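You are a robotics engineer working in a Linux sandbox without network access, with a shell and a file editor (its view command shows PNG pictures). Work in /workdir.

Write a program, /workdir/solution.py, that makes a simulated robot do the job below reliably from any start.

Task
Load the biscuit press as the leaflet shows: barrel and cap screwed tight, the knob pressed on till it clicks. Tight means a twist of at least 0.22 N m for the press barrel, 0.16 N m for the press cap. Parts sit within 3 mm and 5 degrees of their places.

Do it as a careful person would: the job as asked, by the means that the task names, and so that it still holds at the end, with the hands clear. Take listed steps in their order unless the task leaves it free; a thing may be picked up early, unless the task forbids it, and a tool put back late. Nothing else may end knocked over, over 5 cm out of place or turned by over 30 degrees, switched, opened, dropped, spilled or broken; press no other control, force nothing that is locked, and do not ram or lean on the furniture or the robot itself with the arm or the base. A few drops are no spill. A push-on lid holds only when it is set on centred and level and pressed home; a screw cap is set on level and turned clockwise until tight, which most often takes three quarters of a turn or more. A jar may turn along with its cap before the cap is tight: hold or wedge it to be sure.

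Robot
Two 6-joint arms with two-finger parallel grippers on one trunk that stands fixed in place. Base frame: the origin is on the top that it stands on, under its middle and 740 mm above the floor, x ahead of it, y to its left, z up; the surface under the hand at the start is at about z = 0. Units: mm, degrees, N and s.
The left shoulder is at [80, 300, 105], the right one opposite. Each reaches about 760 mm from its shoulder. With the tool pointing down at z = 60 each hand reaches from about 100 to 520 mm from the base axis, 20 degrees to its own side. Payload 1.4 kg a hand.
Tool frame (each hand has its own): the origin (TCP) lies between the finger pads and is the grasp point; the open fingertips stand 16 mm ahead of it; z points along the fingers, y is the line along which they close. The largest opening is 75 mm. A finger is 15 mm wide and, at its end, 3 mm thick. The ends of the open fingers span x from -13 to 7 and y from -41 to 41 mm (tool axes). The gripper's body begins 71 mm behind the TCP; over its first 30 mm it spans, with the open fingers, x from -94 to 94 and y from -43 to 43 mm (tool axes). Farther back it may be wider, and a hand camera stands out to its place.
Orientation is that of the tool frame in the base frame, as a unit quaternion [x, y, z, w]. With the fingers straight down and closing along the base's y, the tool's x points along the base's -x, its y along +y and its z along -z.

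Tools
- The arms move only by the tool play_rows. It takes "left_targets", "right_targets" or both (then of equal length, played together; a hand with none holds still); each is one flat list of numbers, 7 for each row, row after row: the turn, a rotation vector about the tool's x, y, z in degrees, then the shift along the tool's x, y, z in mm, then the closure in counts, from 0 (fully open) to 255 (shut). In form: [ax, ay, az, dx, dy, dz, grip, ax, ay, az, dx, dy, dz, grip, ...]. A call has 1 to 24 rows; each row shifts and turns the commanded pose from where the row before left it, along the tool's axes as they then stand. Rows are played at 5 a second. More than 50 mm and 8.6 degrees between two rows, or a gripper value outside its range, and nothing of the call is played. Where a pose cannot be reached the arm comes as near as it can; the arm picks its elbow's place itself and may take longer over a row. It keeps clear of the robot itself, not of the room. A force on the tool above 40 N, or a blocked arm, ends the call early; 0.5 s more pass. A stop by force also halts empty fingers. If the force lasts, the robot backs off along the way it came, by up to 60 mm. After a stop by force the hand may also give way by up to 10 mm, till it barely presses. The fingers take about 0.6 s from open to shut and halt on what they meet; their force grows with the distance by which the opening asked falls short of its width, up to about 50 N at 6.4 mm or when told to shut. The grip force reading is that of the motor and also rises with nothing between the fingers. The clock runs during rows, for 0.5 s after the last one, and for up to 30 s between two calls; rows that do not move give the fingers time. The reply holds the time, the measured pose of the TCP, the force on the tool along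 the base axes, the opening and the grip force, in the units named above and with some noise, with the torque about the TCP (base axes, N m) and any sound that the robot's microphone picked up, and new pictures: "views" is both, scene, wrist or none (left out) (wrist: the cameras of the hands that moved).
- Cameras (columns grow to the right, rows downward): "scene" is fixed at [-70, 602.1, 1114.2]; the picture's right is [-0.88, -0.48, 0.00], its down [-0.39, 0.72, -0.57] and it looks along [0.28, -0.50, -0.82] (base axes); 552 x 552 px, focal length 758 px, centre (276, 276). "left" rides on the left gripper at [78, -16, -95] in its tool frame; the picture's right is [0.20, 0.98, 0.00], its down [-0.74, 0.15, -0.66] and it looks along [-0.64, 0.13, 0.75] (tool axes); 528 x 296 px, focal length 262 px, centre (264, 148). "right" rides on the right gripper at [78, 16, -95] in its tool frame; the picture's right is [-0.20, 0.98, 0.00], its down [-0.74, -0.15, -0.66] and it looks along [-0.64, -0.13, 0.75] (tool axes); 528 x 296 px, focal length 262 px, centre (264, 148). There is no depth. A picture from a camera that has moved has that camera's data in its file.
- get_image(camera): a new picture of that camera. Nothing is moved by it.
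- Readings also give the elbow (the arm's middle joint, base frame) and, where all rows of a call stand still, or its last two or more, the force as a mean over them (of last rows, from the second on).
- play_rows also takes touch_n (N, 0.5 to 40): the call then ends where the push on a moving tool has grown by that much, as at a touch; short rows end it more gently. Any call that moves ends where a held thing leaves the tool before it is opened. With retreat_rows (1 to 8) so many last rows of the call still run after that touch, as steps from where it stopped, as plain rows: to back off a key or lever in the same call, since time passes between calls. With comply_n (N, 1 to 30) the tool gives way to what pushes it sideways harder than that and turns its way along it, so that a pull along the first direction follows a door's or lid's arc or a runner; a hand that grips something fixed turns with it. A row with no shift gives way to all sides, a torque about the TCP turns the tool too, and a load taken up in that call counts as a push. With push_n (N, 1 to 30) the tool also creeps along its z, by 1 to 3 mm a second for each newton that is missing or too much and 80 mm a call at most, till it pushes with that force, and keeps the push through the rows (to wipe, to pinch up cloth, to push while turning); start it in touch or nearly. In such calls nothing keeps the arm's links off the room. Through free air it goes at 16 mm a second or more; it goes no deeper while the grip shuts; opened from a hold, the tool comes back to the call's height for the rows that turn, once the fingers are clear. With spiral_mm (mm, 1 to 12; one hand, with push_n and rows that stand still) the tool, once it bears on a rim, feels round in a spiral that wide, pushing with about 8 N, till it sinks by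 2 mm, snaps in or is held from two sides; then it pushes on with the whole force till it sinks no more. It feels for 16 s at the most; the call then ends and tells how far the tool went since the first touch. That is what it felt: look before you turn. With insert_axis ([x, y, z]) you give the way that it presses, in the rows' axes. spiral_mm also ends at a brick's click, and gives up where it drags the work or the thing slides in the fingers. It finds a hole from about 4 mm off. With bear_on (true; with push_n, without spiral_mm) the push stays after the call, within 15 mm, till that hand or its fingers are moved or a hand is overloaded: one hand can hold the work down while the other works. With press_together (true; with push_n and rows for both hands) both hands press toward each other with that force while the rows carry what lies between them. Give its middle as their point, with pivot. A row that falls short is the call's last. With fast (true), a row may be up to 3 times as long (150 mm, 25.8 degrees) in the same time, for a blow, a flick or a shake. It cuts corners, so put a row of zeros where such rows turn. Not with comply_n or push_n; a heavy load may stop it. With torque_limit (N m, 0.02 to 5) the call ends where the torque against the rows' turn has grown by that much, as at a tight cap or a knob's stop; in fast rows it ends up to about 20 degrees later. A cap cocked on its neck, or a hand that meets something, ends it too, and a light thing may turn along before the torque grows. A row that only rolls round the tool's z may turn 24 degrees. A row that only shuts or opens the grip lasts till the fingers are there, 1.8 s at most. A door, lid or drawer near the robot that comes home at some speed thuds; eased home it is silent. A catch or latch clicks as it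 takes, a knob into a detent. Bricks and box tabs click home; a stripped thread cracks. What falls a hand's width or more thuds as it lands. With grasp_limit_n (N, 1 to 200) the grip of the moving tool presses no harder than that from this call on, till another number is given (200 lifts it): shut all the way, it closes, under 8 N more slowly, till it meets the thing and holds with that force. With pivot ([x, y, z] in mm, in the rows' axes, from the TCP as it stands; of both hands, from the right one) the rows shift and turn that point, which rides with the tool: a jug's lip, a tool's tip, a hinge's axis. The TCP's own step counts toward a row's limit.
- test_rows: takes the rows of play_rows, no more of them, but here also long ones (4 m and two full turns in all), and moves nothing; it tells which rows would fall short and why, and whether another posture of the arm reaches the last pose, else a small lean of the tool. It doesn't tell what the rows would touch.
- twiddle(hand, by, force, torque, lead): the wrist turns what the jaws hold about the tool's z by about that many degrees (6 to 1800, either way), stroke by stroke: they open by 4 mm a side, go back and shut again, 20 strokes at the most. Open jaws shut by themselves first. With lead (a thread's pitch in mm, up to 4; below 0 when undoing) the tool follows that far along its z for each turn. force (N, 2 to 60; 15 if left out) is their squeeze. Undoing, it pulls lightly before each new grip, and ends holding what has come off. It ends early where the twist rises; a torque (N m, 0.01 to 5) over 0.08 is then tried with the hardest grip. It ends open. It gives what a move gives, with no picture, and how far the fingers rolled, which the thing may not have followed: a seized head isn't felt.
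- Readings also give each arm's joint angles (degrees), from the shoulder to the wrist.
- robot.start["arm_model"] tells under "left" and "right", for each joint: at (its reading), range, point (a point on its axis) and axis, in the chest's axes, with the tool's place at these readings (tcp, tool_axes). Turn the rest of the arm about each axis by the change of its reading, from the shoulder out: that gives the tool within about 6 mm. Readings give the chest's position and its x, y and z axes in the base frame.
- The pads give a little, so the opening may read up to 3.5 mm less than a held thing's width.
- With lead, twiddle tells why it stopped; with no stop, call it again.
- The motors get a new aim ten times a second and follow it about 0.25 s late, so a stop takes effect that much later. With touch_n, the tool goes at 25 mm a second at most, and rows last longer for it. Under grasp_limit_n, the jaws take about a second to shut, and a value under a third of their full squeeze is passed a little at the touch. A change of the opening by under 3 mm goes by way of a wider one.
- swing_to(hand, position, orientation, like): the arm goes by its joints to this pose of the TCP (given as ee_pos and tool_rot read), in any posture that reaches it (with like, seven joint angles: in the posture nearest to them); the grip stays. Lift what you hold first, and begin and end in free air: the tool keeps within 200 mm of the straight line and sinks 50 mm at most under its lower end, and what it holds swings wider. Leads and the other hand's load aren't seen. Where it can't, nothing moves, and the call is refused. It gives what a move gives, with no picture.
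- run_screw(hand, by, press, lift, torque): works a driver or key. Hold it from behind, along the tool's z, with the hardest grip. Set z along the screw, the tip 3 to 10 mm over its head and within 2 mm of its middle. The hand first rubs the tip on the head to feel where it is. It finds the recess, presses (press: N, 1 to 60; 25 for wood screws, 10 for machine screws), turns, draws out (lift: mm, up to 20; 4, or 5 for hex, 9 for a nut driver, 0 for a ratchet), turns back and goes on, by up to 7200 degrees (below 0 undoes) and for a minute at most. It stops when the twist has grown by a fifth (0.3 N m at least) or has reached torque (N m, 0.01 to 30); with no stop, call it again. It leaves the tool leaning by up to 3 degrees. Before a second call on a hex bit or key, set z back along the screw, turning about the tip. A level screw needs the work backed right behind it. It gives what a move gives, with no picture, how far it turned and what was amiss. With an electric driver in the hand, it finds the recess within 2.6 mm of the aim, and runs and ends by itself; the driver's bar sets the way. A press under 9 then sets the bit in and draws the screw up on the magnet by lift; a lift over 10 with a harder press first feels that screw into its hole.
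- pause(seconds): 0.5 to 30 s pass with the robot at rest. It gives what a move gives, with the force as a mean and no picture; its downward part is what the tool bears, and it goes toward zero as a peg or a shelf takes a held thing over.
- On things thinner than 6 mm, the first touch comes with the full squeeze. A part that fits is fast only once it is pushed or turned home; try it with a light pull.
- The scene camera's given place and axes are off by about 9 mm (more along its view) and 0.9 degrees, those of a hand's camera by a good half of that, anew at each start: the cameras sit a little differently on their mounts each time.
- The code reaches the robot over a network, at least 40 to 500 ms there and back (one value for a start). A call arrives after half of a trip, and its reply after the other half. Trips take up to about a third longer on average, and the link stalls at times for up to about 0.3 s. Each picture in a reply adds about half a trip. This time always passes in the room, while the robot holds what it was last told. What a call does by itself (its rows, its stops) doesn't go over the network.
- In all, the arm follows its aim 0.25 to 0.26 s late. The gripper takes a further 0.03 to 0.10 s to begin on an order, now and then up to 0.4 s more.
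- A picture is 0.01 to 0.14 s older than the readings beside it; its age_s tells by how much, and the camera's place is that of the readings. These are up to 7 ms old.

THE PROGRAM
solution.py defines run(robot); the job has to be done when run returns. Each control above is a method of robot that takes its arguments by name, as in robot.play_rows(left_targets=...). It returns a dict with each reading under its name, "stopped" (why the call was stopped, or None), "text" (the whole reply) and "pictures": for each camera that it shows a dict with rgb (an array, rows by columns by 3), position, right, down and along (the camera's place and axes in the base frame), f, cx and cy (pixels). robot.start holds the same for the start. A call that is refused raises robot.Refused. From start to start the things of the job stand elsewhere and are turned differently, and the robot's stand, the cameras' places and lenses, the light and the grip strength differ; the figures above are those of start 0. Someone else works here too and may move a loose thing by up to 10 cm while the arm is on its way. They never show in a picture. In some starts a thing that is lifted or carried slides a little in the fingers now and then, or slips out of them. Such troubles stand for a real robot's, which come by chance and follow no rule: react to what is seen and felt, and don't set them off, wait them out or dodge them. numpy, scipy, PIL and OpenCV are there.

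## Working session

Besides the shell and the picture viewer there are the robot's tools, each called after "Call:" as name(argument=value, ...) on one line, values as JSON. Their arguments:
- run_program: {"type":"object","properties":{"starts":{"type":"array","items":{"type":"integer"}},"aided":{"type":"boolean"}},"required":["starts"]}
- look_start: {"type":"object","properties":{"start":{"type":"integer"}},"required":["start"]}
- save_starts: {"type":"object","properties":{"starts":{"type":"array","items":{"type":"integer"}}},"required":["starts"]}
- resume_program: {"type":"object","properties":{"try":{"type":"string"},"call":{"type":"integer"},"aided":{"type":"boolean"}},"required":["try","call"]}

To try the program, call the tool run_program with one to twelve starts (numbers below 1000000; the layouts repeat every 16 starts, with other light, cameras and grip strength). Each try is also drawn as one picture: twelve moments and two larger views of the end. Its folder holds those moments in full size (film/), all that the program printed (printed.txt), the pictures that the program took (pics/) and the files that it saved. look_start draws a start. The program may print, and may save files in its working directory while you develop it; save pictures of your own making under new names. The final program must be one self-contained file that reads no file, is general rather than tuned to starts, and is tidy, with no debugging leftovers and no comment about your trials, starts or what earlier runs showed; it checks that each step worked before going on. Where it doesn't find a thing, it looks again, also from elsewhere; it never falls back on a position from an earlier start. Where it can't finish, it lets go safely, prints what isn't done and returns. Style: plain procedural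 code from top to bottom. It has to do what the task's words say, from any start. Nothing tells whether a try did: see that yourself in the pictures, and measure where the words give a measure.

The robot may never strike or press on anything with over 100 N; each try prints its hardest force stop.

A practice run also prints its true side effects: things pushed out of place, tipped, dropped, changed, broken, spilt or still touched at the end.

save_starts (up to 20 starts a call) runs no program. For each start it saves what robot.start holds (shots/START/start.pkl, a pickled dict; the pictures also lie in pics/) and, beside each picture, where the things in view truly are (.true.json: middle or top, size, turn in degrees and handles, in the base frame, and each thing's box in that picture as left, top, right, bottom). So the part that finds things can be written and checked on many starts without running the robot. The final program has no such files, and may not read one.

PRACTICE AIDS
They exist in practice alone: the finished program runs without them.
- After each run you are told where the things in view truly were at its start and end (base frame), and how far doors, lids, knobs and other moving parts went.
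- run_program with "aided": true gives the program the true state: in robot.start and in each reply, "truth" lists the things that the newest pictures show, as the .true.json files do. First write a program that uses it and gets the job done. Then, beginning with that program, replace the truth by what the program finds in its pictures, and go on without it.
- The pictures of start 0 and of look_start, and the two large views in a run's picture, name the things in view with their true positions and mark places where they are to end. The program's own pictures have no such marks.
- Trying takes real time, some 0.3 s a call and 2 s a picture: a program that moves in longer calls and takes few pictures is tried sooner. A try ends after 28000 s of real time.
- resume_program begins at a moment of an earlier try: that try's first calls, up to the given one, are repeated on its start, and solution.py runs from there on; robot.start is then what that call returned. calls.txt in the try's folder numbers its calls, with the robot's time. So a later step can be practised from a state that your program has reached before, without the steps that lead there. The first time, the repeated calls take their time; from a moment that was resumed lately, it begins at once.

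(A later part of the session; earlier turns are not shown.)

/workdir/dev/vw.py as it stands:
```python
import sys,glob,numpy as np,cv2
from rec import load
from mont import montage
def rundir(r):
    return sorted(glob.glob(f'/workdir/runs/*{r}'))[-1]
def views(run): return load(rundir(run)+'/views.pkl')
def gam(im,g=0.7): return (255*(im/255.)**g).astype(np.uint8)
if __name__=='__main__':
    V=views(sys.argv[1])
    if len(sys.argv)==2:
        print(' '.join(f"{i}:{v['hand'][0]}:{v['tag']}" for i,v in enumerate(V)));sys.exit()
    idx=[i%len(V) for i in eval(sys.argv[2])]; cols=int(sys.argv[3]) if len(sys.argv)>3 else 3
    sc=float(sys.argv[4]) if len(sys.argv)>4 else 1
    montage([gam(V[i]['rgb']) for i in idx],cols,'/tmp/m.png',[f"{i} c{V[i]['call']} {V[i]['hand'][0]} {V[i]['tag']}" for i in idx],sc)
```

```bash
cd /workdir; ls src dev | head -120; wc -l src/*.py
```

```text
dev:
__pycache__
build.py
cache
cover.py
devhead.py
e1.py
e2.py
e3.py
e4.py
e5.py
e5a.py
e6.py
e7.py
e8.py
ev.sh
exp_common.py
f.sh
fing.py
fit0.py
fit1.py
fit2.py
fit3.py
go.py
kin.py
kin0.py
lg.py
lib.py
mont.py
offl.py
ortho.py
ov.py
prof.py
rec.py
rs.py
sc.py
sc2.py
sc3.py
sub.py
t1.py
t10.py
t11.py
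t12.py
t13.py
t14.py
t15.py
t16.py
t17.py
t18.py
t19.py
t2.py
t20.py
t21.py
t22.py
t23.py
t24.py
t25.py
t26.py
t27.py
t28.py
t29.py
t3.py
t30.py
t31.py
t32.py
t33.py
t34.py
t35.py
t36.py
t37.py
t38.py
t39.py
t4.py
t5.py
t6.py
t7.py
t8.py
t9.py
tab0.py
trace.py
vw.py
zoom.py

src:
10_arm.py
20_move.py
25_edges.py
30_table.py
40_shapes.py
50_room.py
55_find.py
60_survey.py
65_plan.py
70_look.py
75_handle.py
80_screw.py
90_run.py
  184 src/10_arm.py
  101 src/20_move.py
  114 src/25_edges.py
  279 src/30_table.py
  214 src/40_shapes.py
  204 src/50_room.py
  234 src/55_find.py
   40 src/60_survey.py
  140 src/65_plan.py
  184 src/70_look.py
  233 src/75_handle.py
  102 src/80_screw.py
  149 src/90_run.py
 2178 total
```

```bash
cd /workdir; cat dev/go.py dev/build.py dev/trace.py dev/rs.py; cat src/90_run.py
```

```text
"""go.py RUN:CALL:FIRSTSTEP[:LASTSTEP] ... [extra.py]: build a solution that resumes (picks the case by its readings); steps like disc, barrel, barrel+ (tighten)"""
import sys,subprocess
from vw import rundir
cases=[(a.split(':')+['knob'])[:4] for a in sys.argv[1:] if ':' in a]
cases=[(f"{rundir(r)}/S_{c}.pkl",f,l) for r,c,f,l in cases]
open('/tmp/res.py','w').write(f'''
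def run(robot):
    def far(case):
        r=pickle.load(open(case[0],'rb'))['read'];return abs(r['time_s']-robot.start['time_s'])+sum(norm(np.subtract(r[h+'_ee_pos'],robot.start[h+'_ee_pos'])) for h in HANDS)
    path,first,last=min({cases!r},key=far)
    resume(robot,path)
    steps=[n+t for n in ORDER for t in (('','+') if n in TIGHT else ('',))]
    try:
        for s in steps[steps.index(first):steps.index(last)+1]:
            keep_trying(tighten if s[-1]=='+' else put_in_place,s.rstrip('+'))
    except _Trouble as t: print("GIVEN UP",t)
    else: _save('end')
    log('END',f"t={{S['read']['time_s']:.0f}} real={{time.time()-T0:.0f}}")
''')
subprocess.run(['python3','build.py','trace.py','/tmp/res.py']+[a for a in sys.argv[1:] if ':' not in a])
"""build.py [experiment.py] : join src/*.py (+ an experiment that redefines run) into solution.py; always also dev/lib.py"""
import sys,glob
code=''.join(open(f).read() for f in sorted(glob.glob('/workdir/src/*.py')))
open('/workdir/dev/lib.py','w').write(code)
if len(sys.argv)>1 and sys.argv[1]=='lib': sys.exit()
if len(sys.argv)>1:
    code+='\n\n'+open('/workdir/dev/devhead.py').read()+''.join('\n'+open(a).read() for a in sys.argv[1:])
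open('/workdir/solution.py','w').write(code)
# ---- development tracing: wraps the program's functions, logs to dev.txt
import functools,traceback
def desc(t): return f"{t['name']} {t['at'].round(1)} tilt {angle(axis_of(t),UP):.1f}@{bearing_of(axis_of(t)):.0f} fit {t.get('fit',0):.2f}"
def _wrap(name,before=None,after=None):
    f=globals()[name]
    def g(*a,**k):
        if before: before(*a,**k)
        r=f(*a,**k)
        if after: after(r,*a,**k)
        return r
    globals()[name]=g
def _seen(v,hand):
    S['nv']=S.get('nv',-1)+1;v['i']=S['nv'];keep(v)
def _ids(V): return [f"{v['i']}{v['hand'][0]}"+('!' if v.get('located',99)<20 else '') for v in V]
def _called(r,name,**k):
    ex=[l for l in r.get('text','').split('\n') if l.strip() and not l.startswith(("stops so far",'left_','right_','chest','time_s','left joints','right joints'))]
    if ex: log('   robot:',' / '.join(ex)[:200])
def _held(hand): 
    h=S['held'][hand];return f"held {h['at'].round(1)} lean {np.degrees(np.arctan2(-axis_of(h)[0],-axis_of(h)[2])):.1f} y{np.degrees(axis_of(h)[1]):.1f} fit {h.get('fit',0):.2f}"
def _st(hand):
    o=f"F {np.array(S['read'][hand+'_wrist_force'])} Tz {S['read'][hand+'_ft_torque'][2]} w {opening(hand)}"
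    if S['held'][hand] and 'ring' in S['things']: o+=f" foot {(placed(S['held'][hand],*tool(hand))['at']-S['things']['ring']['at']*[1,1,0]).round(1)}"
    return o
def _save(tag):
    pickle.dump({k:v for k,v in S.items() if k not in('robot',)},open(f"S_{S['robot'].n}.pkl",'wb'));log('=====',tag,f"t={S['read']['time_s']:.0f} real={time.time()-T0:.0f}")
T0=time.time()
_wrap('look',after=_seen)
_wrap('call',after=_called)
_wrap('survey',after=lambda r:[log(' ',desc(t)) for t in S['things'].values()])
_wrap('best_fits',after=lambda r,g,V,*a:'map' in S and len(V)!=16 and r and log('  best_fits',_ids(V)[:4],desc(r[0]),'| next',[(round(angle(axis_of(c),UP)),round(c['fit'],2)) for c in r[1:] if angle(axis_of(c),axis_of(r[0]))>18 or norm(middle(c)-middle(r[0]))>10][:2]))
_wrap('next_move',after=lambda m,part:log('  move',m['hand'],f"cost {m['cost']:.1f} lean {np.degrees(np.arctan2(-axis_of(m['held'])[0],-axis_of(m['held'])[2])):.0f} world {angle(m['R'][:,2],-UP):.0f}",'to','press' if m['goal'].get('in_press') else desc(m['goal'])))
_wrap('see_again',after=lambda r,part,V:log('   again',_ids(V),r['name'],f"fit {r['fit']:.2f} d",(middle(r)-middle(part)).round(1)))
_wrap('see_held',after=lambda r,hand,V:log('   in hand',_ids(V),_held(hand)))
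_wrap('lower',after=lambda r,hand,g,R,h:log('   lowered',h,_st(hand)))
_wrap('line_up',after=lambda r,hand,*a:log('   lined up',_st(hand),'goal',(r[0]['at']-S['things']['ring']['at']).round(1)))
_wrap('press_home',after=lambda r,hand,*a:log('   pressed',_st(hand)))
_wrap('seated_error',after=lambda r,name,h,V:log('   seated',_ids(V),name,f'{r:.2f}',desc(S['last_fit']),'ring',S['things']['ring']['at'].round(1)))
_wrap('fit_thing',after=lambda r,*a,**k:S.update(last_fit=r))
_wrap('swing',after=lambda r,hand,name,g,lean,a,b,push=0,*x,**k:push and log(f'   swing {hand} lean {lean} push {push} turned {a-r[0]:.0f} of {a-b:.0f} stop {r[1]} z {tool(hand)[0][2]:.1f}',_st(hand)))
_wrap('put_in_place',before=lambda name:_save('put '+name))
_wrap('tighten',before=lambda name:_save('tighten '+name))
_Trouble=Trouble
def _init(s,m): Exception.__init__(s,m);log('TROUBLE',m,'<',' '.join(f.name for f in traceback.extract_stack()[-2:3:-1] if f.name!='g'),'fit %.2f'%S.get('last_fit',{}).get('fit',0))
Trouble.__init__=_init
_wrap('fit_anyhow',after=lambda r,*a:log('   anyhow',desc(r)))
_wrap('press_in',before=lambda d:log('   press in',desc(d)))
_run=run
def run(robot):
    _run(Rec(robot));log('END',f"t={S['read']['time_s']:.0f} real={time.time()-T0:.0f}")
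def resume(robot,path):
    S.clear();S.update(pickle.load(open(path,'rb')));S['robot']=Rec(robot);S['robot'].n=int(path.split('_')[-1][:-4]);S['read'].update({k:v for k,v in robot.start.items() if k!='pictures'});S['nv']=-1;S.setdefault('clicked',False);S.setdefault('shyness',10.0);note_known_table()
TRIES=4
"""rs.py RUNPREFIX: short report of troubles"""
import sys,glob,re
for d in sorted(glob.glob(f'/workdir/runs/{sys.argv[1]}*')):
    L=open(d+'/dev.txt').read().split('\n');print('---',d.split('/')[-1],L[-2][:40],'|',' '.join(re.sub(r'.*move (.)\w+ cost (\S+) lean (\S+) world (\S+) to (\w+).*',lambda m:f"{m[1]}{m[3]}"+('' if m[5]=='press' else '>t'),l) for l in L if '  move ' in l))
    n=0
    for i,l in enumerate(L):
        if 'TROUBLE' in l or 'robot:' in l and not re.search('torque grew|every row|heard: (thud|snap)$|fall short',l):
            n+=1
            if n<=int((sys.argv+[3])[2]): print('  ',l.replace(' keep_trying run','').replace('put_in_place','')[:190])


# ------------------------------------------------------------ the whole job

TRIES = 10


def find_parts(views):
    """Note where the views show the parts that are loose and in no hand."""
    for name in COLOUR_OF:
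        if not holder(name) and not is_at_press(name):
            parts = find_part(name, views)
            if parts and parts[0]["fit"] > 0.25:
                S["things"][name] = parts[0]


def survey():
    """Calibrate the arms on a first look over the table, and find all things."""
    rise_from_start()
    views = survey_views()
    calibrate(views)
    find_boards(views)
    find_leaflet(views)
    find_parts(views)
    disc = S["things"].get("disc")
    if disc and disc["at"][2] > ground(disc["at"]) + 6:
        S["things"]["stand"] = new_thing("stand", [*disc["at"][:2], ground(disc["at"])])
    note_known_table()


def holder(name):
    return next((hand for hand, part in S["held"].items() if part and part["name"] == name), None)


def put_in_place(name):
    """Bring a part to its place, by way of the table if it has to be grasped anew."""
    stage = 1 if name in TIGHT else 2
    for _ in range(4):
        hand, part = holder(name), None
        if hand is None and is_at_press(name):
            if is_seated(name, stage):
                return
            part = find_at_press(name)
        if part and name == "disc" and angle(axis_of(part), UP) > 8:
            press_in(part)
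            continue
        if hand is None:
            move_plan = next_move(part or locate(name))
            hand, goal = move_plan["hand"], move_plan["goal"]
            take(move_plan)
        else:
            goal = goal_for_held(hand)
        if goal.get("in_press"):
            insert(hand, name)
            if is_seated(name, stage, [look(camera) for camera in HANDS]):
                return
        else:
            set_down(hand, goal)
            if name == "ring" and angle(axis_of(locate(name)), UP) < 5:
                return
    raise Trouble("the %s does not get to its place" % name)


def table_goal(hand):
    """The best way to set the held part down on the table, from a little higher if the fingers stand out under it."""
    held = S["held"][hand]
    goals = table_goals(held["name"], [0], 4) + [dict(goal, cost=10) for goal in table_goals(held["name"], [90], 3)]
    goals += [dict(shifted(goal, 8 * UP), cost=goal["cost"] + 10) for goal in goals]
    return min(goals, key=lambda goal: pose_costs(hand, held, goal).min())


def goal_for_held(hand):
    """Where a part goes that is still in the hand after a mishap: to its place if it can, else to the table."""
    held = S["held"][hand]
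    name = held["name"]
    if name != "ring" and held.get("tries", 0) < 3 and pose_costs(hand, held, seat(name, 1)).min() < np.inf:
        return seat(name, 1)
    return table_goal(hand)


def back_off():
    """After a mishap, take the hands out of touch with everything."""
    for hand in HANDS:
        p, R = tool(hand)
        if S["held"][hand] is None and S["grip"][hand] == 255 and opening(hand) > 3:
            move(hand, p, R)
            set_jaws(hand, min(opening(hand) + 20, 75))
        if clearance(hand, read_joints(hand), body_balls(hand), standing())[0] < 15:
            way = UP if S["held"][hand] else -R[:, 2]
            for far in (45, 25, 10):
                if joint_room(joints_for(hand, p + far * way, R)) > 0:
                    move(hand, p + far * way, R, 10)
                    break


def recover(name, trouble):
    """After a mishap, get the hands free and look again at what may have moved."""
    back_off()
    for hand in HANDS:
        park(hand)
    if isinstance(trouble, Bump):
        find_parts(survey_views())
    if name != "ring":
        locate("ring")


def keep_trying(step, name):
    S["barred"], S["shyness"], mishap = {hand: [] for hand in HANDS}, SHYNESS, None
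    for _ in range(TRIES):
        try:
            if mishap:
                recover(name, mishap)
            return step(name)
        except Trouble as trouble:
            print("Trying again, for", trouble)
            mishap = trouble
    raise Trouble("the %s could not be fitted" % name)


def clear_hand(hand):
    """Set down what the hand holds and take it out of the way."""
    for _ in range(3):
        try:
            back_off()
            if S["held"][hand]:
                set_down(hand, table_goal(hand))
            return park(hand)
        except Trouble as trouble:
            print("The %s hand is not clear yet, for %s" % (hand, trouble))


def run(robot):
    begin(robot)
    done = []
    try:
        survey()
        for name in ORDER:
            if name not in S["things"]:
                keep_trying(locate, name)
        for name in ORDER:
            keep_trying(put_in_place, name)
            if name in TIGHT:
                keep_trying(tighten, name)
            done.append(name)
        print("The press is loaded.")
    except Trouble as trouble:
        print("Given up, for %s. Not done: %s." % (trouble, ", ".join(ORDER[len(done):])))
    for hand in HANDS:
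        clear_hand(hand)
```

```bash
cd /workdir; cat src/75_handle.py src/80_screw.py
```

```text
# ------------------------------------------------- taking up and setting down

def take(move_plan):
    """Grasp a part, looking at it on the way in, and lift it."""
    hand, part, p, R = (move_plan[key] for key in ("hand", "part", "p", "R"))
    name, lift = part["name"], part.get("lift", 35) * UP
    width, force, _ = GRIPS[name]
    park(OTHER[hand])
    S["grip"][hand] = counts(jaw_gap(name))
    travel(hand, joints_for(hand, p - BACK * R[:, 2], R), joints_for(hand, np.array([p, p + lift]), R))
    settle(hand, p - BACK * R[:, 2], R, 2.0, 3)
    for back in (20, 0):
        seen = see_again(part, [look(hand)])
        p, part = p + middle(seen) - middle(part), seen
        if move(hand, p - back * R[:, 2], R, 8)["stopped"] or norm(tool(hand)[0] - p) > back + 10:
            raise Bump("the fingers met something on the way to the %s" % name)
    settle(hand, p, R, 0.9, 4)
    part = see_again(part, [look(hand)])
    if name == "disc" and move_plan["held"]["cost"]:
        move(hand, p, R, push=2.5)
    set_jaws(hand, 0, grasp_limit_n=force)
    if abs(opening(hand) - width + 1) > 3.5:
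        raise Trouble("the fingers did not close on the %s" % name)
    held = in_frame(part, *tool(hand))
    S["held"][hand] = shifted(held, -middle(held) * [0, 1, 0])
    move(hand, p + lift, R, 12)
    see_held(hand, [look(hand)])


def pose_for(hand, goal, R, height):
    """The tool's pose, turned least from R, that holds its part like the goal, with its foot at this height."""
    held = S["held"][hand]
    R = turn_onto(R @ axis_of(held), axis_of(goal)) @ R
    return np.r_[goal["at"][:2], height] - R @ held["at"], R


def bring(hand, goal):
    """Carry the held part over its goal; the tool's orientation there, and the joint readings for going down and off."""
    costs = pose_costs(hand, S["held"][hand], goal)
    if costs.min() == np.inf:
        raise Trouble("the %s cannot be put down as it is held" % goal["name"])
    p, R = (poses[np.argmin(costs)] for poses in tool_poses(S["held"][hand], goal))
    over, *onward = joints_for(hand, np.array([p + goal.get("lift", 25) * UP, p, p - BACK * R[:, 2]]), R)
    park(OTHER[hand])
    travel(hand, over, onward)
    return R, onward


def let_go(hand):
    """Open the fingers where they are, without a push and just a little at first, and back off."""
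    p, R = tool(hand)
    name, S["held"][hand] = S["held"][hand]["name"], None
    move(hand, p, R)
    set_jaws(hand, GRIPS[name][0] + 6)
    S["grip"][hand] = counts(GRIPS[name][0] + 6 if name == "disc" else jaw_gap(name))
    play({hand: still(hand, 2)})
    move(hand, p - BACK * R[:, 2], R, 12)


def set_down(hand, goal):
    R, _ = bring(hand, goal)
    see_held(hand, [look(hand)])
    for height in (12, 6, 1, -2):
        p, R = pose_for(hand, goal, R, goal["at"][2] + height)
        if move(hand, p, R, 6)["stopped"] or tool(hand)[0][2] > p[2] + 11:
            raise Bump("something is in the way of the %s" % goal["name"])
    S["things"][goal["name"]] = {key: goal[key] for key in ("name", "at", "R")}
    let_go(hand)


# -------------------------------------------------------- building the press

GENTLE = 3.5  # N, the push with which a part is led in


def sink(hand, goal, R, height):
    """Lower the held part to a height with a gentle push at the most; whether it gets there, or nearly."""
    p, R = pose_for(hand, goal, R, height)
    push = 0.0
    for _ in range(3):
        move(hand, p, R, 4, push)
        short = tool(hand)[0][2] - p[2]
        push = min(push + short * stiffness(hand), GENTLE - short * stiffness(hand))
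        if short < 2.5 or push <= 0:
            break
    return short < (2.5 if goal["name"] == "knob" else 4.0)


def lower(hand, goal, R, height):
    """Lower the held part to a height; if it stops short, see whether it has slid, then feel round for the way in."""
    if sink(hand, goal, R, height):
        return
    see_held(hand, [look(camera) for camera in HANDS])
    if sink(hand, goal, R, height):
        return
    p, R = pose_for(hand, goal, R, height)
    for radius, start in product((2.0, 3.5, 5.0), (0, 180)):
        centre = np.r_[p[:2], tool(hand)[0][2]]
        places = [centre + radius * level(start + turn) for turn in range(0, 181, 20)]
        play({hand: rows_through(hand, [aim_for(hand, place, R, GENTLE) for place in places], 4)})
        if tool(hand)[0][2] < centre[2] - 2 and sink(hand, goal, R, height):
            return
    raise Trouble("the %s does not go in" % goal["name"])


def line_up(hand, name, R, height, on_rod=False):
    """Hold the part at a height over the press's mouth, or its rod, as both cameras see them."""
    for _ in range(3):
        views = [look(camera) for camera in HANDS]
        see_held(hand, views)
        see_press(views)
        goal = seat(name, 1)
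        if on_rod:
            ring = S["things"]["ring"]
            goal["at"] = on_axis(placed(S["press"]["plunger"], ring["at"], ring["R"]), HEIGHT["plunger"])
        p, R = pose_for(hand, goal, R, height)
        way = p - tool(hand)[0]
        if move(hand, p, R, 6)["stopped"] or tool(hand)[0][2] > p[2] + 8:
            raise Trouble("the %s has caught on the press" % name)
        settle(hand, p, R)
        if norm(way[:2]) < 2.5 and way[2] < 2.5:
            break
    return goal, R


def foot_height(hand):
    return placed(S["held"][hand], *tool(hand))["at"][2]


def press_home(hand, goal, R):
    """Press the knob onto the rod, harder and harder, till it clicks or is down."""
    for push in (4, 8, 12, 16, 20, 25):
        if not S["clicked"]:
            move(hand, *pose_for(hand, goal, R, foot_height(hand)), 3, push)
    if not S["clicked"] and foot_height(hand) > goal["at"][2] + 2:
        raise Trouble("the knob does not click")


def go_in(hand, name, R):
    """Lead the held part from over the press to where it is let go."""
    entry, release, _ = SEATS[name]
    goal, R = line_up(hand, name, R, entry + 4, name in ("cap", "knob"))
    if name == "cap":
        move(hand, *pose_for(hand, goal, R, entry - 12), 4)
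        settle(hand, *pose_for(hand, goal, R, entry - 12))
        for height in (entry - 23, SEATS["plunger"][0] + 10):
            lower(hand, goal, R, height)
        goal, R = line_up(hand, name, R, SEATS["plunger"][0] + 5)
    elif release < entry - 9:
        lower(hand, goal, R, entry - (4.5 if name == "knob" else 7))
    if name == "knob":
        press_home(hand, goal, R)
    else:
        lower(hand, goal, R, release)


def insert(hand, name):
    """Put the held part into or onto the press, while the other hand's camera watches."""
    entry = SEATS[name][0]
    S["held"][hand]["tries"] = S["held"][hand].get("tries", 0) + 1
    R, onward = bring(hand, seat(name, 1))
    go_to_look(np.r_[seat(name, 0)["at"][:2], min(entry, 160)], "ring", [OTHER[hand]], [look(hand)], onward)
    S["clicked"] = False
    try:
        go_in(hand, name, R)
    except Trouble:
        if S["held"][hand]:
            p, R = tool(hand)
            move(hand, p + (entry + HOVER - foot_height(hand)) * UP, R, 8)
        raise
    S["things"][name] = seat(name, 1)
    let_go(hand)


def is_at_press(name):
    """Whether a part was last seen at the press."""
    if name == "ring" or not {name, "ring"} <= set(S["things"]):
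        return name in S["press"]
    return norm((S["things"][name]["at"] - S["things"]["ring"]["at"])[:2]) < 60


def is_seated(name, stage, views=()):
    """Whether a part sits at the press as it should, by the given views or else by new ones.

    If it does, it counts as a member of the press from then on.
    """
    height, last_seen = SEATS[name][stage], S["things"].pop(name, None)
    S["press"][name] = new_thing(name, height * UP)
    for fresh in (False, True, True):
        if fresh:
            views = look_around(seat(name, stage)["at"] + 10 * UP, "ring")
        if views:
            see_press(views)
            if seated_error(name, height, views) < 1 or name == "knob" and S["clicked"]:
                return True
    if last_seen:
        S["things"][name] = last_seen
        del S["press"][name]
    return False


def find_at_press(name):
    """A part that is in or on the press but not in its place, as it sits there; None if it is not there."""
    entry, _, final = SEATS[name]
    views = look_around(seat(name, 1)["at"], "ring")
    part = fit_anyhow(seat(name, 2), views, 3, entry - final + 4)
    S["press"].pop(name, None)
    if part["fit"] > FOUND:
        S["things"][name] = dict(part, lift=entry + HOVER - part["at"][2])
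        return S["things"][name]
    return None


def press_in(disc):
    """With the shut fingertips, press on the high side of a disc that is caught on the ring's rim, till it drops in."""
    options = [(pose_costs(hand, held, seat("disc", 1)), hand, held) for hand, held in product(HANDS, grasps("disc"))]
    costs, hand, held = min(options, key=lambda option: option[0].min())
    R = tool_poses(held, seat("disc", 1))[1][np.argmin(costs)]
    p = on_axis(disc, HEIGHT["disc"]) - 13 * with_axis(disc, axis_of(disc))["R"][:, 0] - FINGERTIP * R[:, 2]
    park(OTHER[hand])
    set_jaws(hand, 0)
    travel(hand, joints_for(hand, p + 40 * UP, R))
    look(hand)
    move(hand, p + 12 * UP, R, 8)
    settle(hand, p + 12 * UP, R)
    for push in (0, 8, 14, 17, 20, 23, 26):
        move(hand, p, R, 4, push)
        play({hand: still(hand, 8)})
        if tool(hand)[0][2] < p[2] - 4:
            break
    move(hand, p + 40 * UP, R, 10)


# ----------------------------------------------------------------- screwing

# The twist (N m) at which turning ends, well over what is asked, and the push (N) that keeps the ring from turning along.
TIGHT = {"barrel": (0.29, 27.0), "cap": (0.23, 23.0)}
PITCH = 3.0
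RUN_IN = 540.0  # degrees that are turned with a light push


def stroke_range(name):
    """The hand, its lean and the bearings, first and last, through which it can turn a part of the press."""
    height, depth = GRIPS[name][2][0]
    best = (0,)
    for hand, lean in product(HANDS, (0, 10, 20, 30)):
        bearings = bearing_of(S["things"]["ring"]["at"] - foot(hand)) + np.arange(100, -101, -4)
        R = np.array([facing(bearing, lean) for bearing in bearings])
        fit = np.ones(len(R), bool)
        for stage in (1, 2):
            q = joints_for(hand, on_axis(seat(name, stage), height) - depth * R[:, :, 2], R)
            fit &= joint_room(q) > 8
            if fit.any():
                fit[fit] = clearance(hand, q[fit], hand_balls(hand, 75), standing(name)) > 3
        for run in np.split(np.arange(len(R)), np.flatnonzero(~fit)):
            run = run[fit[run]]
            if len(run) > 8 and len(run) - lean > best[0] - 40:
                best = (len(run) - lean + 40, hand, lean, bearings[run[0]], bearings[run[-1]])
    if len(best) == 1:
        raise Trouble("no hand can turn the %s where the press stands" % name)
    return best[1:]


def turn_pose(name, grip_point, lean, bearing):
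    R = facing(bearing, lean)
    return grip_point - GRIPS[name][2][0][1] * R[:, 2], R


def swing(hand, name, grip_point, lean, start, end, push=0.0, pace=7.5, **options):
    """Turn the hand about the press's axis; the bearing that it gets to, and whether a twist stopped it."""
    bearings = np.linspace(start, end, int(abs(end - start) / pace) + 2)
    poses = [aim_for(hand, *turn_pose(name, grip_point, lean, bearing), push) for bearing in bearings]
    play({hand: rows_through(hand, poses[:1], 5)})
    reply = play({hand: rows_through(hand, poses[1:], 40)}, **options)
    R, mean = tool(hand)[1], (start + end) / 2
    reached = mean + (bearing_of(np.cross(R[:, 1], UP)) - mean + 180) % 360 - 180
    return reached, "torque" in (reply["stopped"] or "")


def creep(hand, name, grip_point):
    """How far the gripped part has got from its place, along the table."""
    p, R = tool(hand)
    return (p + GRIPS[name][2][0][1] * R[:, 2] - grip_point) * [1, 1, 0]


def ease_off(hand, name, grip_point, lean, bearing):
    """Take off the push and let go; where the press has crept, the hand and the grip point follow it first."""
    move(hand, *turn_pose(name, grip_point, lean, bearing), 5)
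    crept = creep(hand, name, grip_point)
    if norm(crept) > 3:
        grip_point += crept
        S["things"]["ring"] = shifted(S["things"]["ring"], crept)
        move(hand, *turn_pose(name, grip_point, lean, bearing), 5)
    set_jaws(hand, 75)


def tighten(name):
    """Screw a part down stroke by stroke, pushing the press onto the table so that its ring stays put."""
    twist, push = TIGHT[name]
    hand, lean, first, last = stroke_range(name)
    grip_point, bearing = on_axis(seat(name, 1), GRIPS[name][2][0][0]), (first + last) / 2
    turned, stops = (SEATS[name][1] - S["press"][name]["at"][2]) / PITCH * 360, 0
    grip_point[2] -= turned / 360 * PITCH
    park(OTHER[hand])
    S["grip"][hand] = counts(75)
    travel(hand, joints_for(hand, *turn_pose(name, grip_point + 38 * UP, lean + 10, bearing)))
    see_press([look(hand)])
    grip_point[:2] = S["things"]["ring"]["at"][:2]
    move(hand, *turn_pose(name, grip_point, lean, bearing), 8)
    while stops < 2:
        if turned > 1500:
            raise Trouble("the %s does not get tight" % name)
        swing(hand, name, grip_point, lean, bearing, first)
        settle(hand, *turn_pose(name, grip_point, lean, first), 0.8)
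        set_jaws(hand, 0, grasp_limit_n=200)
        if abs(opening(hand) - GRIPS[name][0] + 1) > 3.5:
            raise Trouble("the fingers did not close on the %s" % name)
        bearing = first
        while stops < 2 and bearing > last + 15 and norm(creep(hand, name, grip_point)) < 12:
            start = bearing
            end, force = (max(start - 45, last), push) if turned > RUN_IN or stops else (last, 9.0)
            bearing, stopped = swing(hand, name, grip_point, lean, start, end, force, torque_limit=twist)
            turned += start - bearing
            stops = stops * (start - bearing < 15) + 1 if stopped else 0
        if stops == 2:
            bearing, _ = swing(hand, name, grip_point, lean, bearing, bearing - 12, push, 3.0)
        ease_off(hand, name, grip_point, lean, bearing)
        height = SEATS[name][2] if stops == 2 else max(SEATS[name][1] - turned / 360 * PITCH, SEATS[name][2])
        S["press"][name], grip_point[2] = new_thing(name, height * UP), height + GRIPS[name][2][0][0]
    swing(hand, name, grip_point, lean, bearing, (first + last) / 2)
    move(hand, *turn_pose(name, grip_point + 38 * UP, lean + 10, (first + last) / 2), 12)
    if not is_seated(name, 2):
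        raise Trouble("the %s is tight but not down" % name)
```

```bash
cd /workdir/dev; ls ../runs/043_start83/*.pkl ../runs/043_start72/*.pkl ../runs/043_start86/*.pkl ../runs/043_start81/*.pkl | sed 's/.*runs.//' | tr '\n' ' '; python3 go.py "043_start83:397:cocoa roll:cocoa roll" "043_start72:367:cap:cap" "043_start86:101:barrel:barrel+" "043_start81:117:barrel:barrel" "043_start81:571:cap:cap"; python3 -c "import ast;ast.parse(open('/workdir/solution.py').read())"
```

```text
043_start72/S_106.pkl 043_start72/S_180.pkl 043_start72/S_245.pkl 043_start72/S_285.pkl 043_start72/S_29.pkl 043_start72/S_322.pkl 043_start72/S_367.pkl 043_start72/S_403.pkl 043_start72/S_411.pkl 043_start72/S_419.pkl 043_start72/S_65.pkl 043_start72/log.pkl 043_start72/views.pkl 043_start81/S_110.pkl 043_start81/S_117.pkl 043_start81/S_183.pkl 043_start81/S_224.pkl 043_start81/S_263.pkl 043_start81/S_30.pkl 043_start81/S_317.pkl 043_start81/S_381.pkl 043_start81/S_428.pkl 043_start81/S_470.pkl 043_start81/S_516.pkl 043_start81/S_571.pkl 043_start81/S_608.pkl 043_start81/S_638.pkl 043_start81/S_65.pkl 043_start81/S_713.pkl 043_start81/log.pkl 043_start81/views.pkl 043_start83/S_108.pkl 043_start83/S_151.pkl 043_start83/S_220.pkl 043_start83/S_257.pkl 043_start83/S_299.pkl 043_start83/S_30.pkl 043_start83/S_397.pkl 043_start83/S_413.pkl 043_start83/S_70.pkl 043_start83/log.pkl 043_start83/views.pkl 043_start86/S_101.pkl 043_start86/S_30.pkl 043_start86/S_66.pkl 043_start86/log.pkl 043_start86/views.pkl 
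```

Call:
resume_program(try="043_start83", call=397, aided=true)

```text
start 83: the program ran to its end; ended at 757 s after 38 calls; force stops 0; side effects: none; picture: runs/044_start83/film.png
truly, at the start (base frame, mm): press foot ring middle [243.0, 10.0, 15.0], turned 44.0 degrees; star disc middle [201.0, 213.0, 31.0], turned -98.0 degrees; plain dough roll middle [140.0, 60.0, 15.0], turned -176.0 degrees; cocoa dough roll middle [100.0, 178.0, 15.0], turned -32.0 degrees; press plunger middle [233.0, -136.0, 71.0], turned 47.0 degrees; press barrel middle [354.0, -27.0, 55.0], turned -19.0 degrees; press cap middle [246.0, -251.0, 12.0], turned -43.0 degrees; plunger knob middle [220.0, 303.0, 13.0], turned 15.0 degrees; dough board middle [269.0, 203.0, 15.0], turned -98.0 degrees; press parts board middle [255.0, -140.0, 9.0], turned -90.0 degrees; biscuit press leaflet middle [519.0, -7.0, 133.0], turned -92.0 degrees; cake feeding leaflet middle [464.0, 725.0, 133.0], turned -90.0 degrees
truly, at the end (base frame, mm): press foot ring middle [253.0, 86.0, 15.0], turned 51.0 degrees; star disc middle [253.0, 88.0, 17.0], turned -105.0 degrees; plain dough roll middle [253.0, 86.0, 33.0], turned -89.0 degrees; cocoa dough roll middle [252.0, 86.0, 63.0], turned 58.0 degrees; press plunger middle [233.0, -136.0, 71.0], turned 47.0 degrees; press barrel middle [253.0, 86.0, 73.0], turned -37.0 degrees; press cap middle [246.0, -251.0, 12.0], turned -43.0 degrees; plunger knob middle [220.0, 303.0, 13.0], turned 15.0 degrees; press parts board middle [255.0, -140.0, 9.0], turned -90.0 degrees; dough board middle [269.0, 203.0, 15.0], turned -98.0 degrees; biscuit press leaflet middle [519.0, -7.0, 133.0], turned -92.0 degrees
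```

Call:
resume_program(try="043_start72", call=367, aided=true)

```text
start 72: the program ran to its end; ended at 719 s after 49 calls; force stops 0; side effects: none; picture: runs/045_start72/film.png
truly, at the start (base frame, mm): press foot ring middle [315.0, -121.0, 15.0], turned 92.0 degrees; star disc middle [295.0, 88.0, 31.0], turned -100.0 degrees; plain dough roll middle [360.0, 76.0, 33.0], turned -83.0 degrees; cocoa dough roll middle [462.0, -145.0, 15.0], turned -15.0 degrees; press plunger middle [442.0, -391.0, 53.0], turned -8.0 degrees; press barrel middle [305.0, -430.0, 26.0], turned 170.0 degrees; press cap middle [259.0, -222.0, 25.0], turned -104.0 degrees; plunger knob middle [371.0, -11.0, 16.0], turned 39.0 degrees; press parts board middle [360.0, -287.0, 9.0], turned -100.0 degrees; apple juice pipette middle [380.0, 430.0, 37.0], turned -90.0 degrees; grape juice pipette middle [336.0, 429.0, 37.0], turned -90.0 degrees; pipette rack middle [315.0, 430.0, 15.0], turned -90.0 degrees; dough board middle [362.0, 75.0, 15.0], turned -100.0 degrees; four cup tin middle [315.0, 575.0, 14.0], turned -90.0 degrees; biscuit press leaflet middle [612.0, -22.0, 133.0], turned -90.0 degrees; cake feeding leaflet middle [564.0, 625.0, 133.0], turned -90.0 degrees
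truly, at the end (base frame, mm): press foot ring middle [199.0, -53.0, 15.0], turned 118.0 degrees; plain dough roll middle [197.0, -52.0, 33.0], turned -75.0 degrees; cocoa dough roll middle [199.0, -55.0, 63.0], turned 16.0 degrees; press plunger middle [198.0, -53.0, 130.0], turned 71.0 degrees; press barrel middle [199.0, -53.0, 73.0], turned 128.0 degrees; press cap middle [199.0, -53.0, 134.0], turned 172.0 degrees; plunger knob middle [371.0, -11.0, 16.0], turned 39.0 degrees; dough board middle [362.0, 75.0, 15.0], turned -100.0 degrees; press parts board middle [360.0, -287.0, 9.0], turned -100.0 degrees; biscuit press leaflet middle [612.0, -22.0, 133.0], turned -90.0 degrees; grape juice pipette middle [336.0, 429.0, 37.0], turned -90.0 degrees
```

Call:
resume_program(try="043_start86", call=101, aided=true)

```text
start 86: the program ran to its end; ended at 435 s after 161 calls; force stops 0; side effects: none; picture: runs/046_start86/film.png
truly, at the start (base frame, mm): press foot ring middle [228.0, 14.0, 15.0], turned -39.0 degrees; star disc middle [233.0, 206.0, 31.0], turned -91.0 degrees; plain dough roll middle [142.0, 215.0, 15.0], turned 155.0 degrees; cocoa dough roll middle [261.0, 118.0, 15.0], turned -139.0 degrees; press plunger middle [158.0, -137.0, 53.0], turned 52.0 degrees; press barrel middle [293.0, -247.0, 55.0], turned 165.0 degrees; press cap middle [372.0, 26.0, 12.0], turned 31.0 degrees; plunger knob middle [324.0, -8.0, 13.0], turned -122.0 degrees; dough board middle [301.0, 205.0, 15.0], turned -91.0 degrees; biscuit press leaflet middle [554.0, 146.0, 133.0], turned -90.0 degrees; press parts board middle [305.0, -140.0, 9.0], turned -90.0 degrees; grape juice pipette middle [286.0, 529.0, 37.0], turned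 -90.0 degrees; pipette rack middle [265.0, 530.0, 15.0], turned -90.0 degrees; grape juice pipette middle [242.0, 531.0, 37.0], turned -90.0 degrees; four cup tin middle [265.0, 675.0, 14.0], turned -90.0 degrees; cake feeding leaflet middle [514.0, 725.0, 133.0], turned -90.0 degrees
truly, at the end (base frame, mm): press foot ring middle [187.0, 37.0, 15.0], turned -68.0 degrees; star disc middle [186.0, 38.0, 17.0], turned -109.0 degrees; plain dough roll middle [142.0, 215.0, 15.0], turned 155.0 degrees; cocoa dough roll middle [261.0, 118.0, 15.0], turned -139.0 degrees; press barrel middle [187.0, 37.0, 73.0], turned -161.0 degrees; press cap middle [372.0, 26.0, 12.0], turned 31.0 degrees; plunger knob middle [324.0, -8.0, 13.0], turned -122.0 degrees; press parts board middle [305.0, -140.0, 9.0], turned -90.0 degrees; dough board middle [301.0, 205.0, 15.0], turned -91.0 degrees; biscuit press leaflet middle [554.0, 146.0, 133.0], turned -90.0 degrees
Trying again, for the barrel does not go in
```

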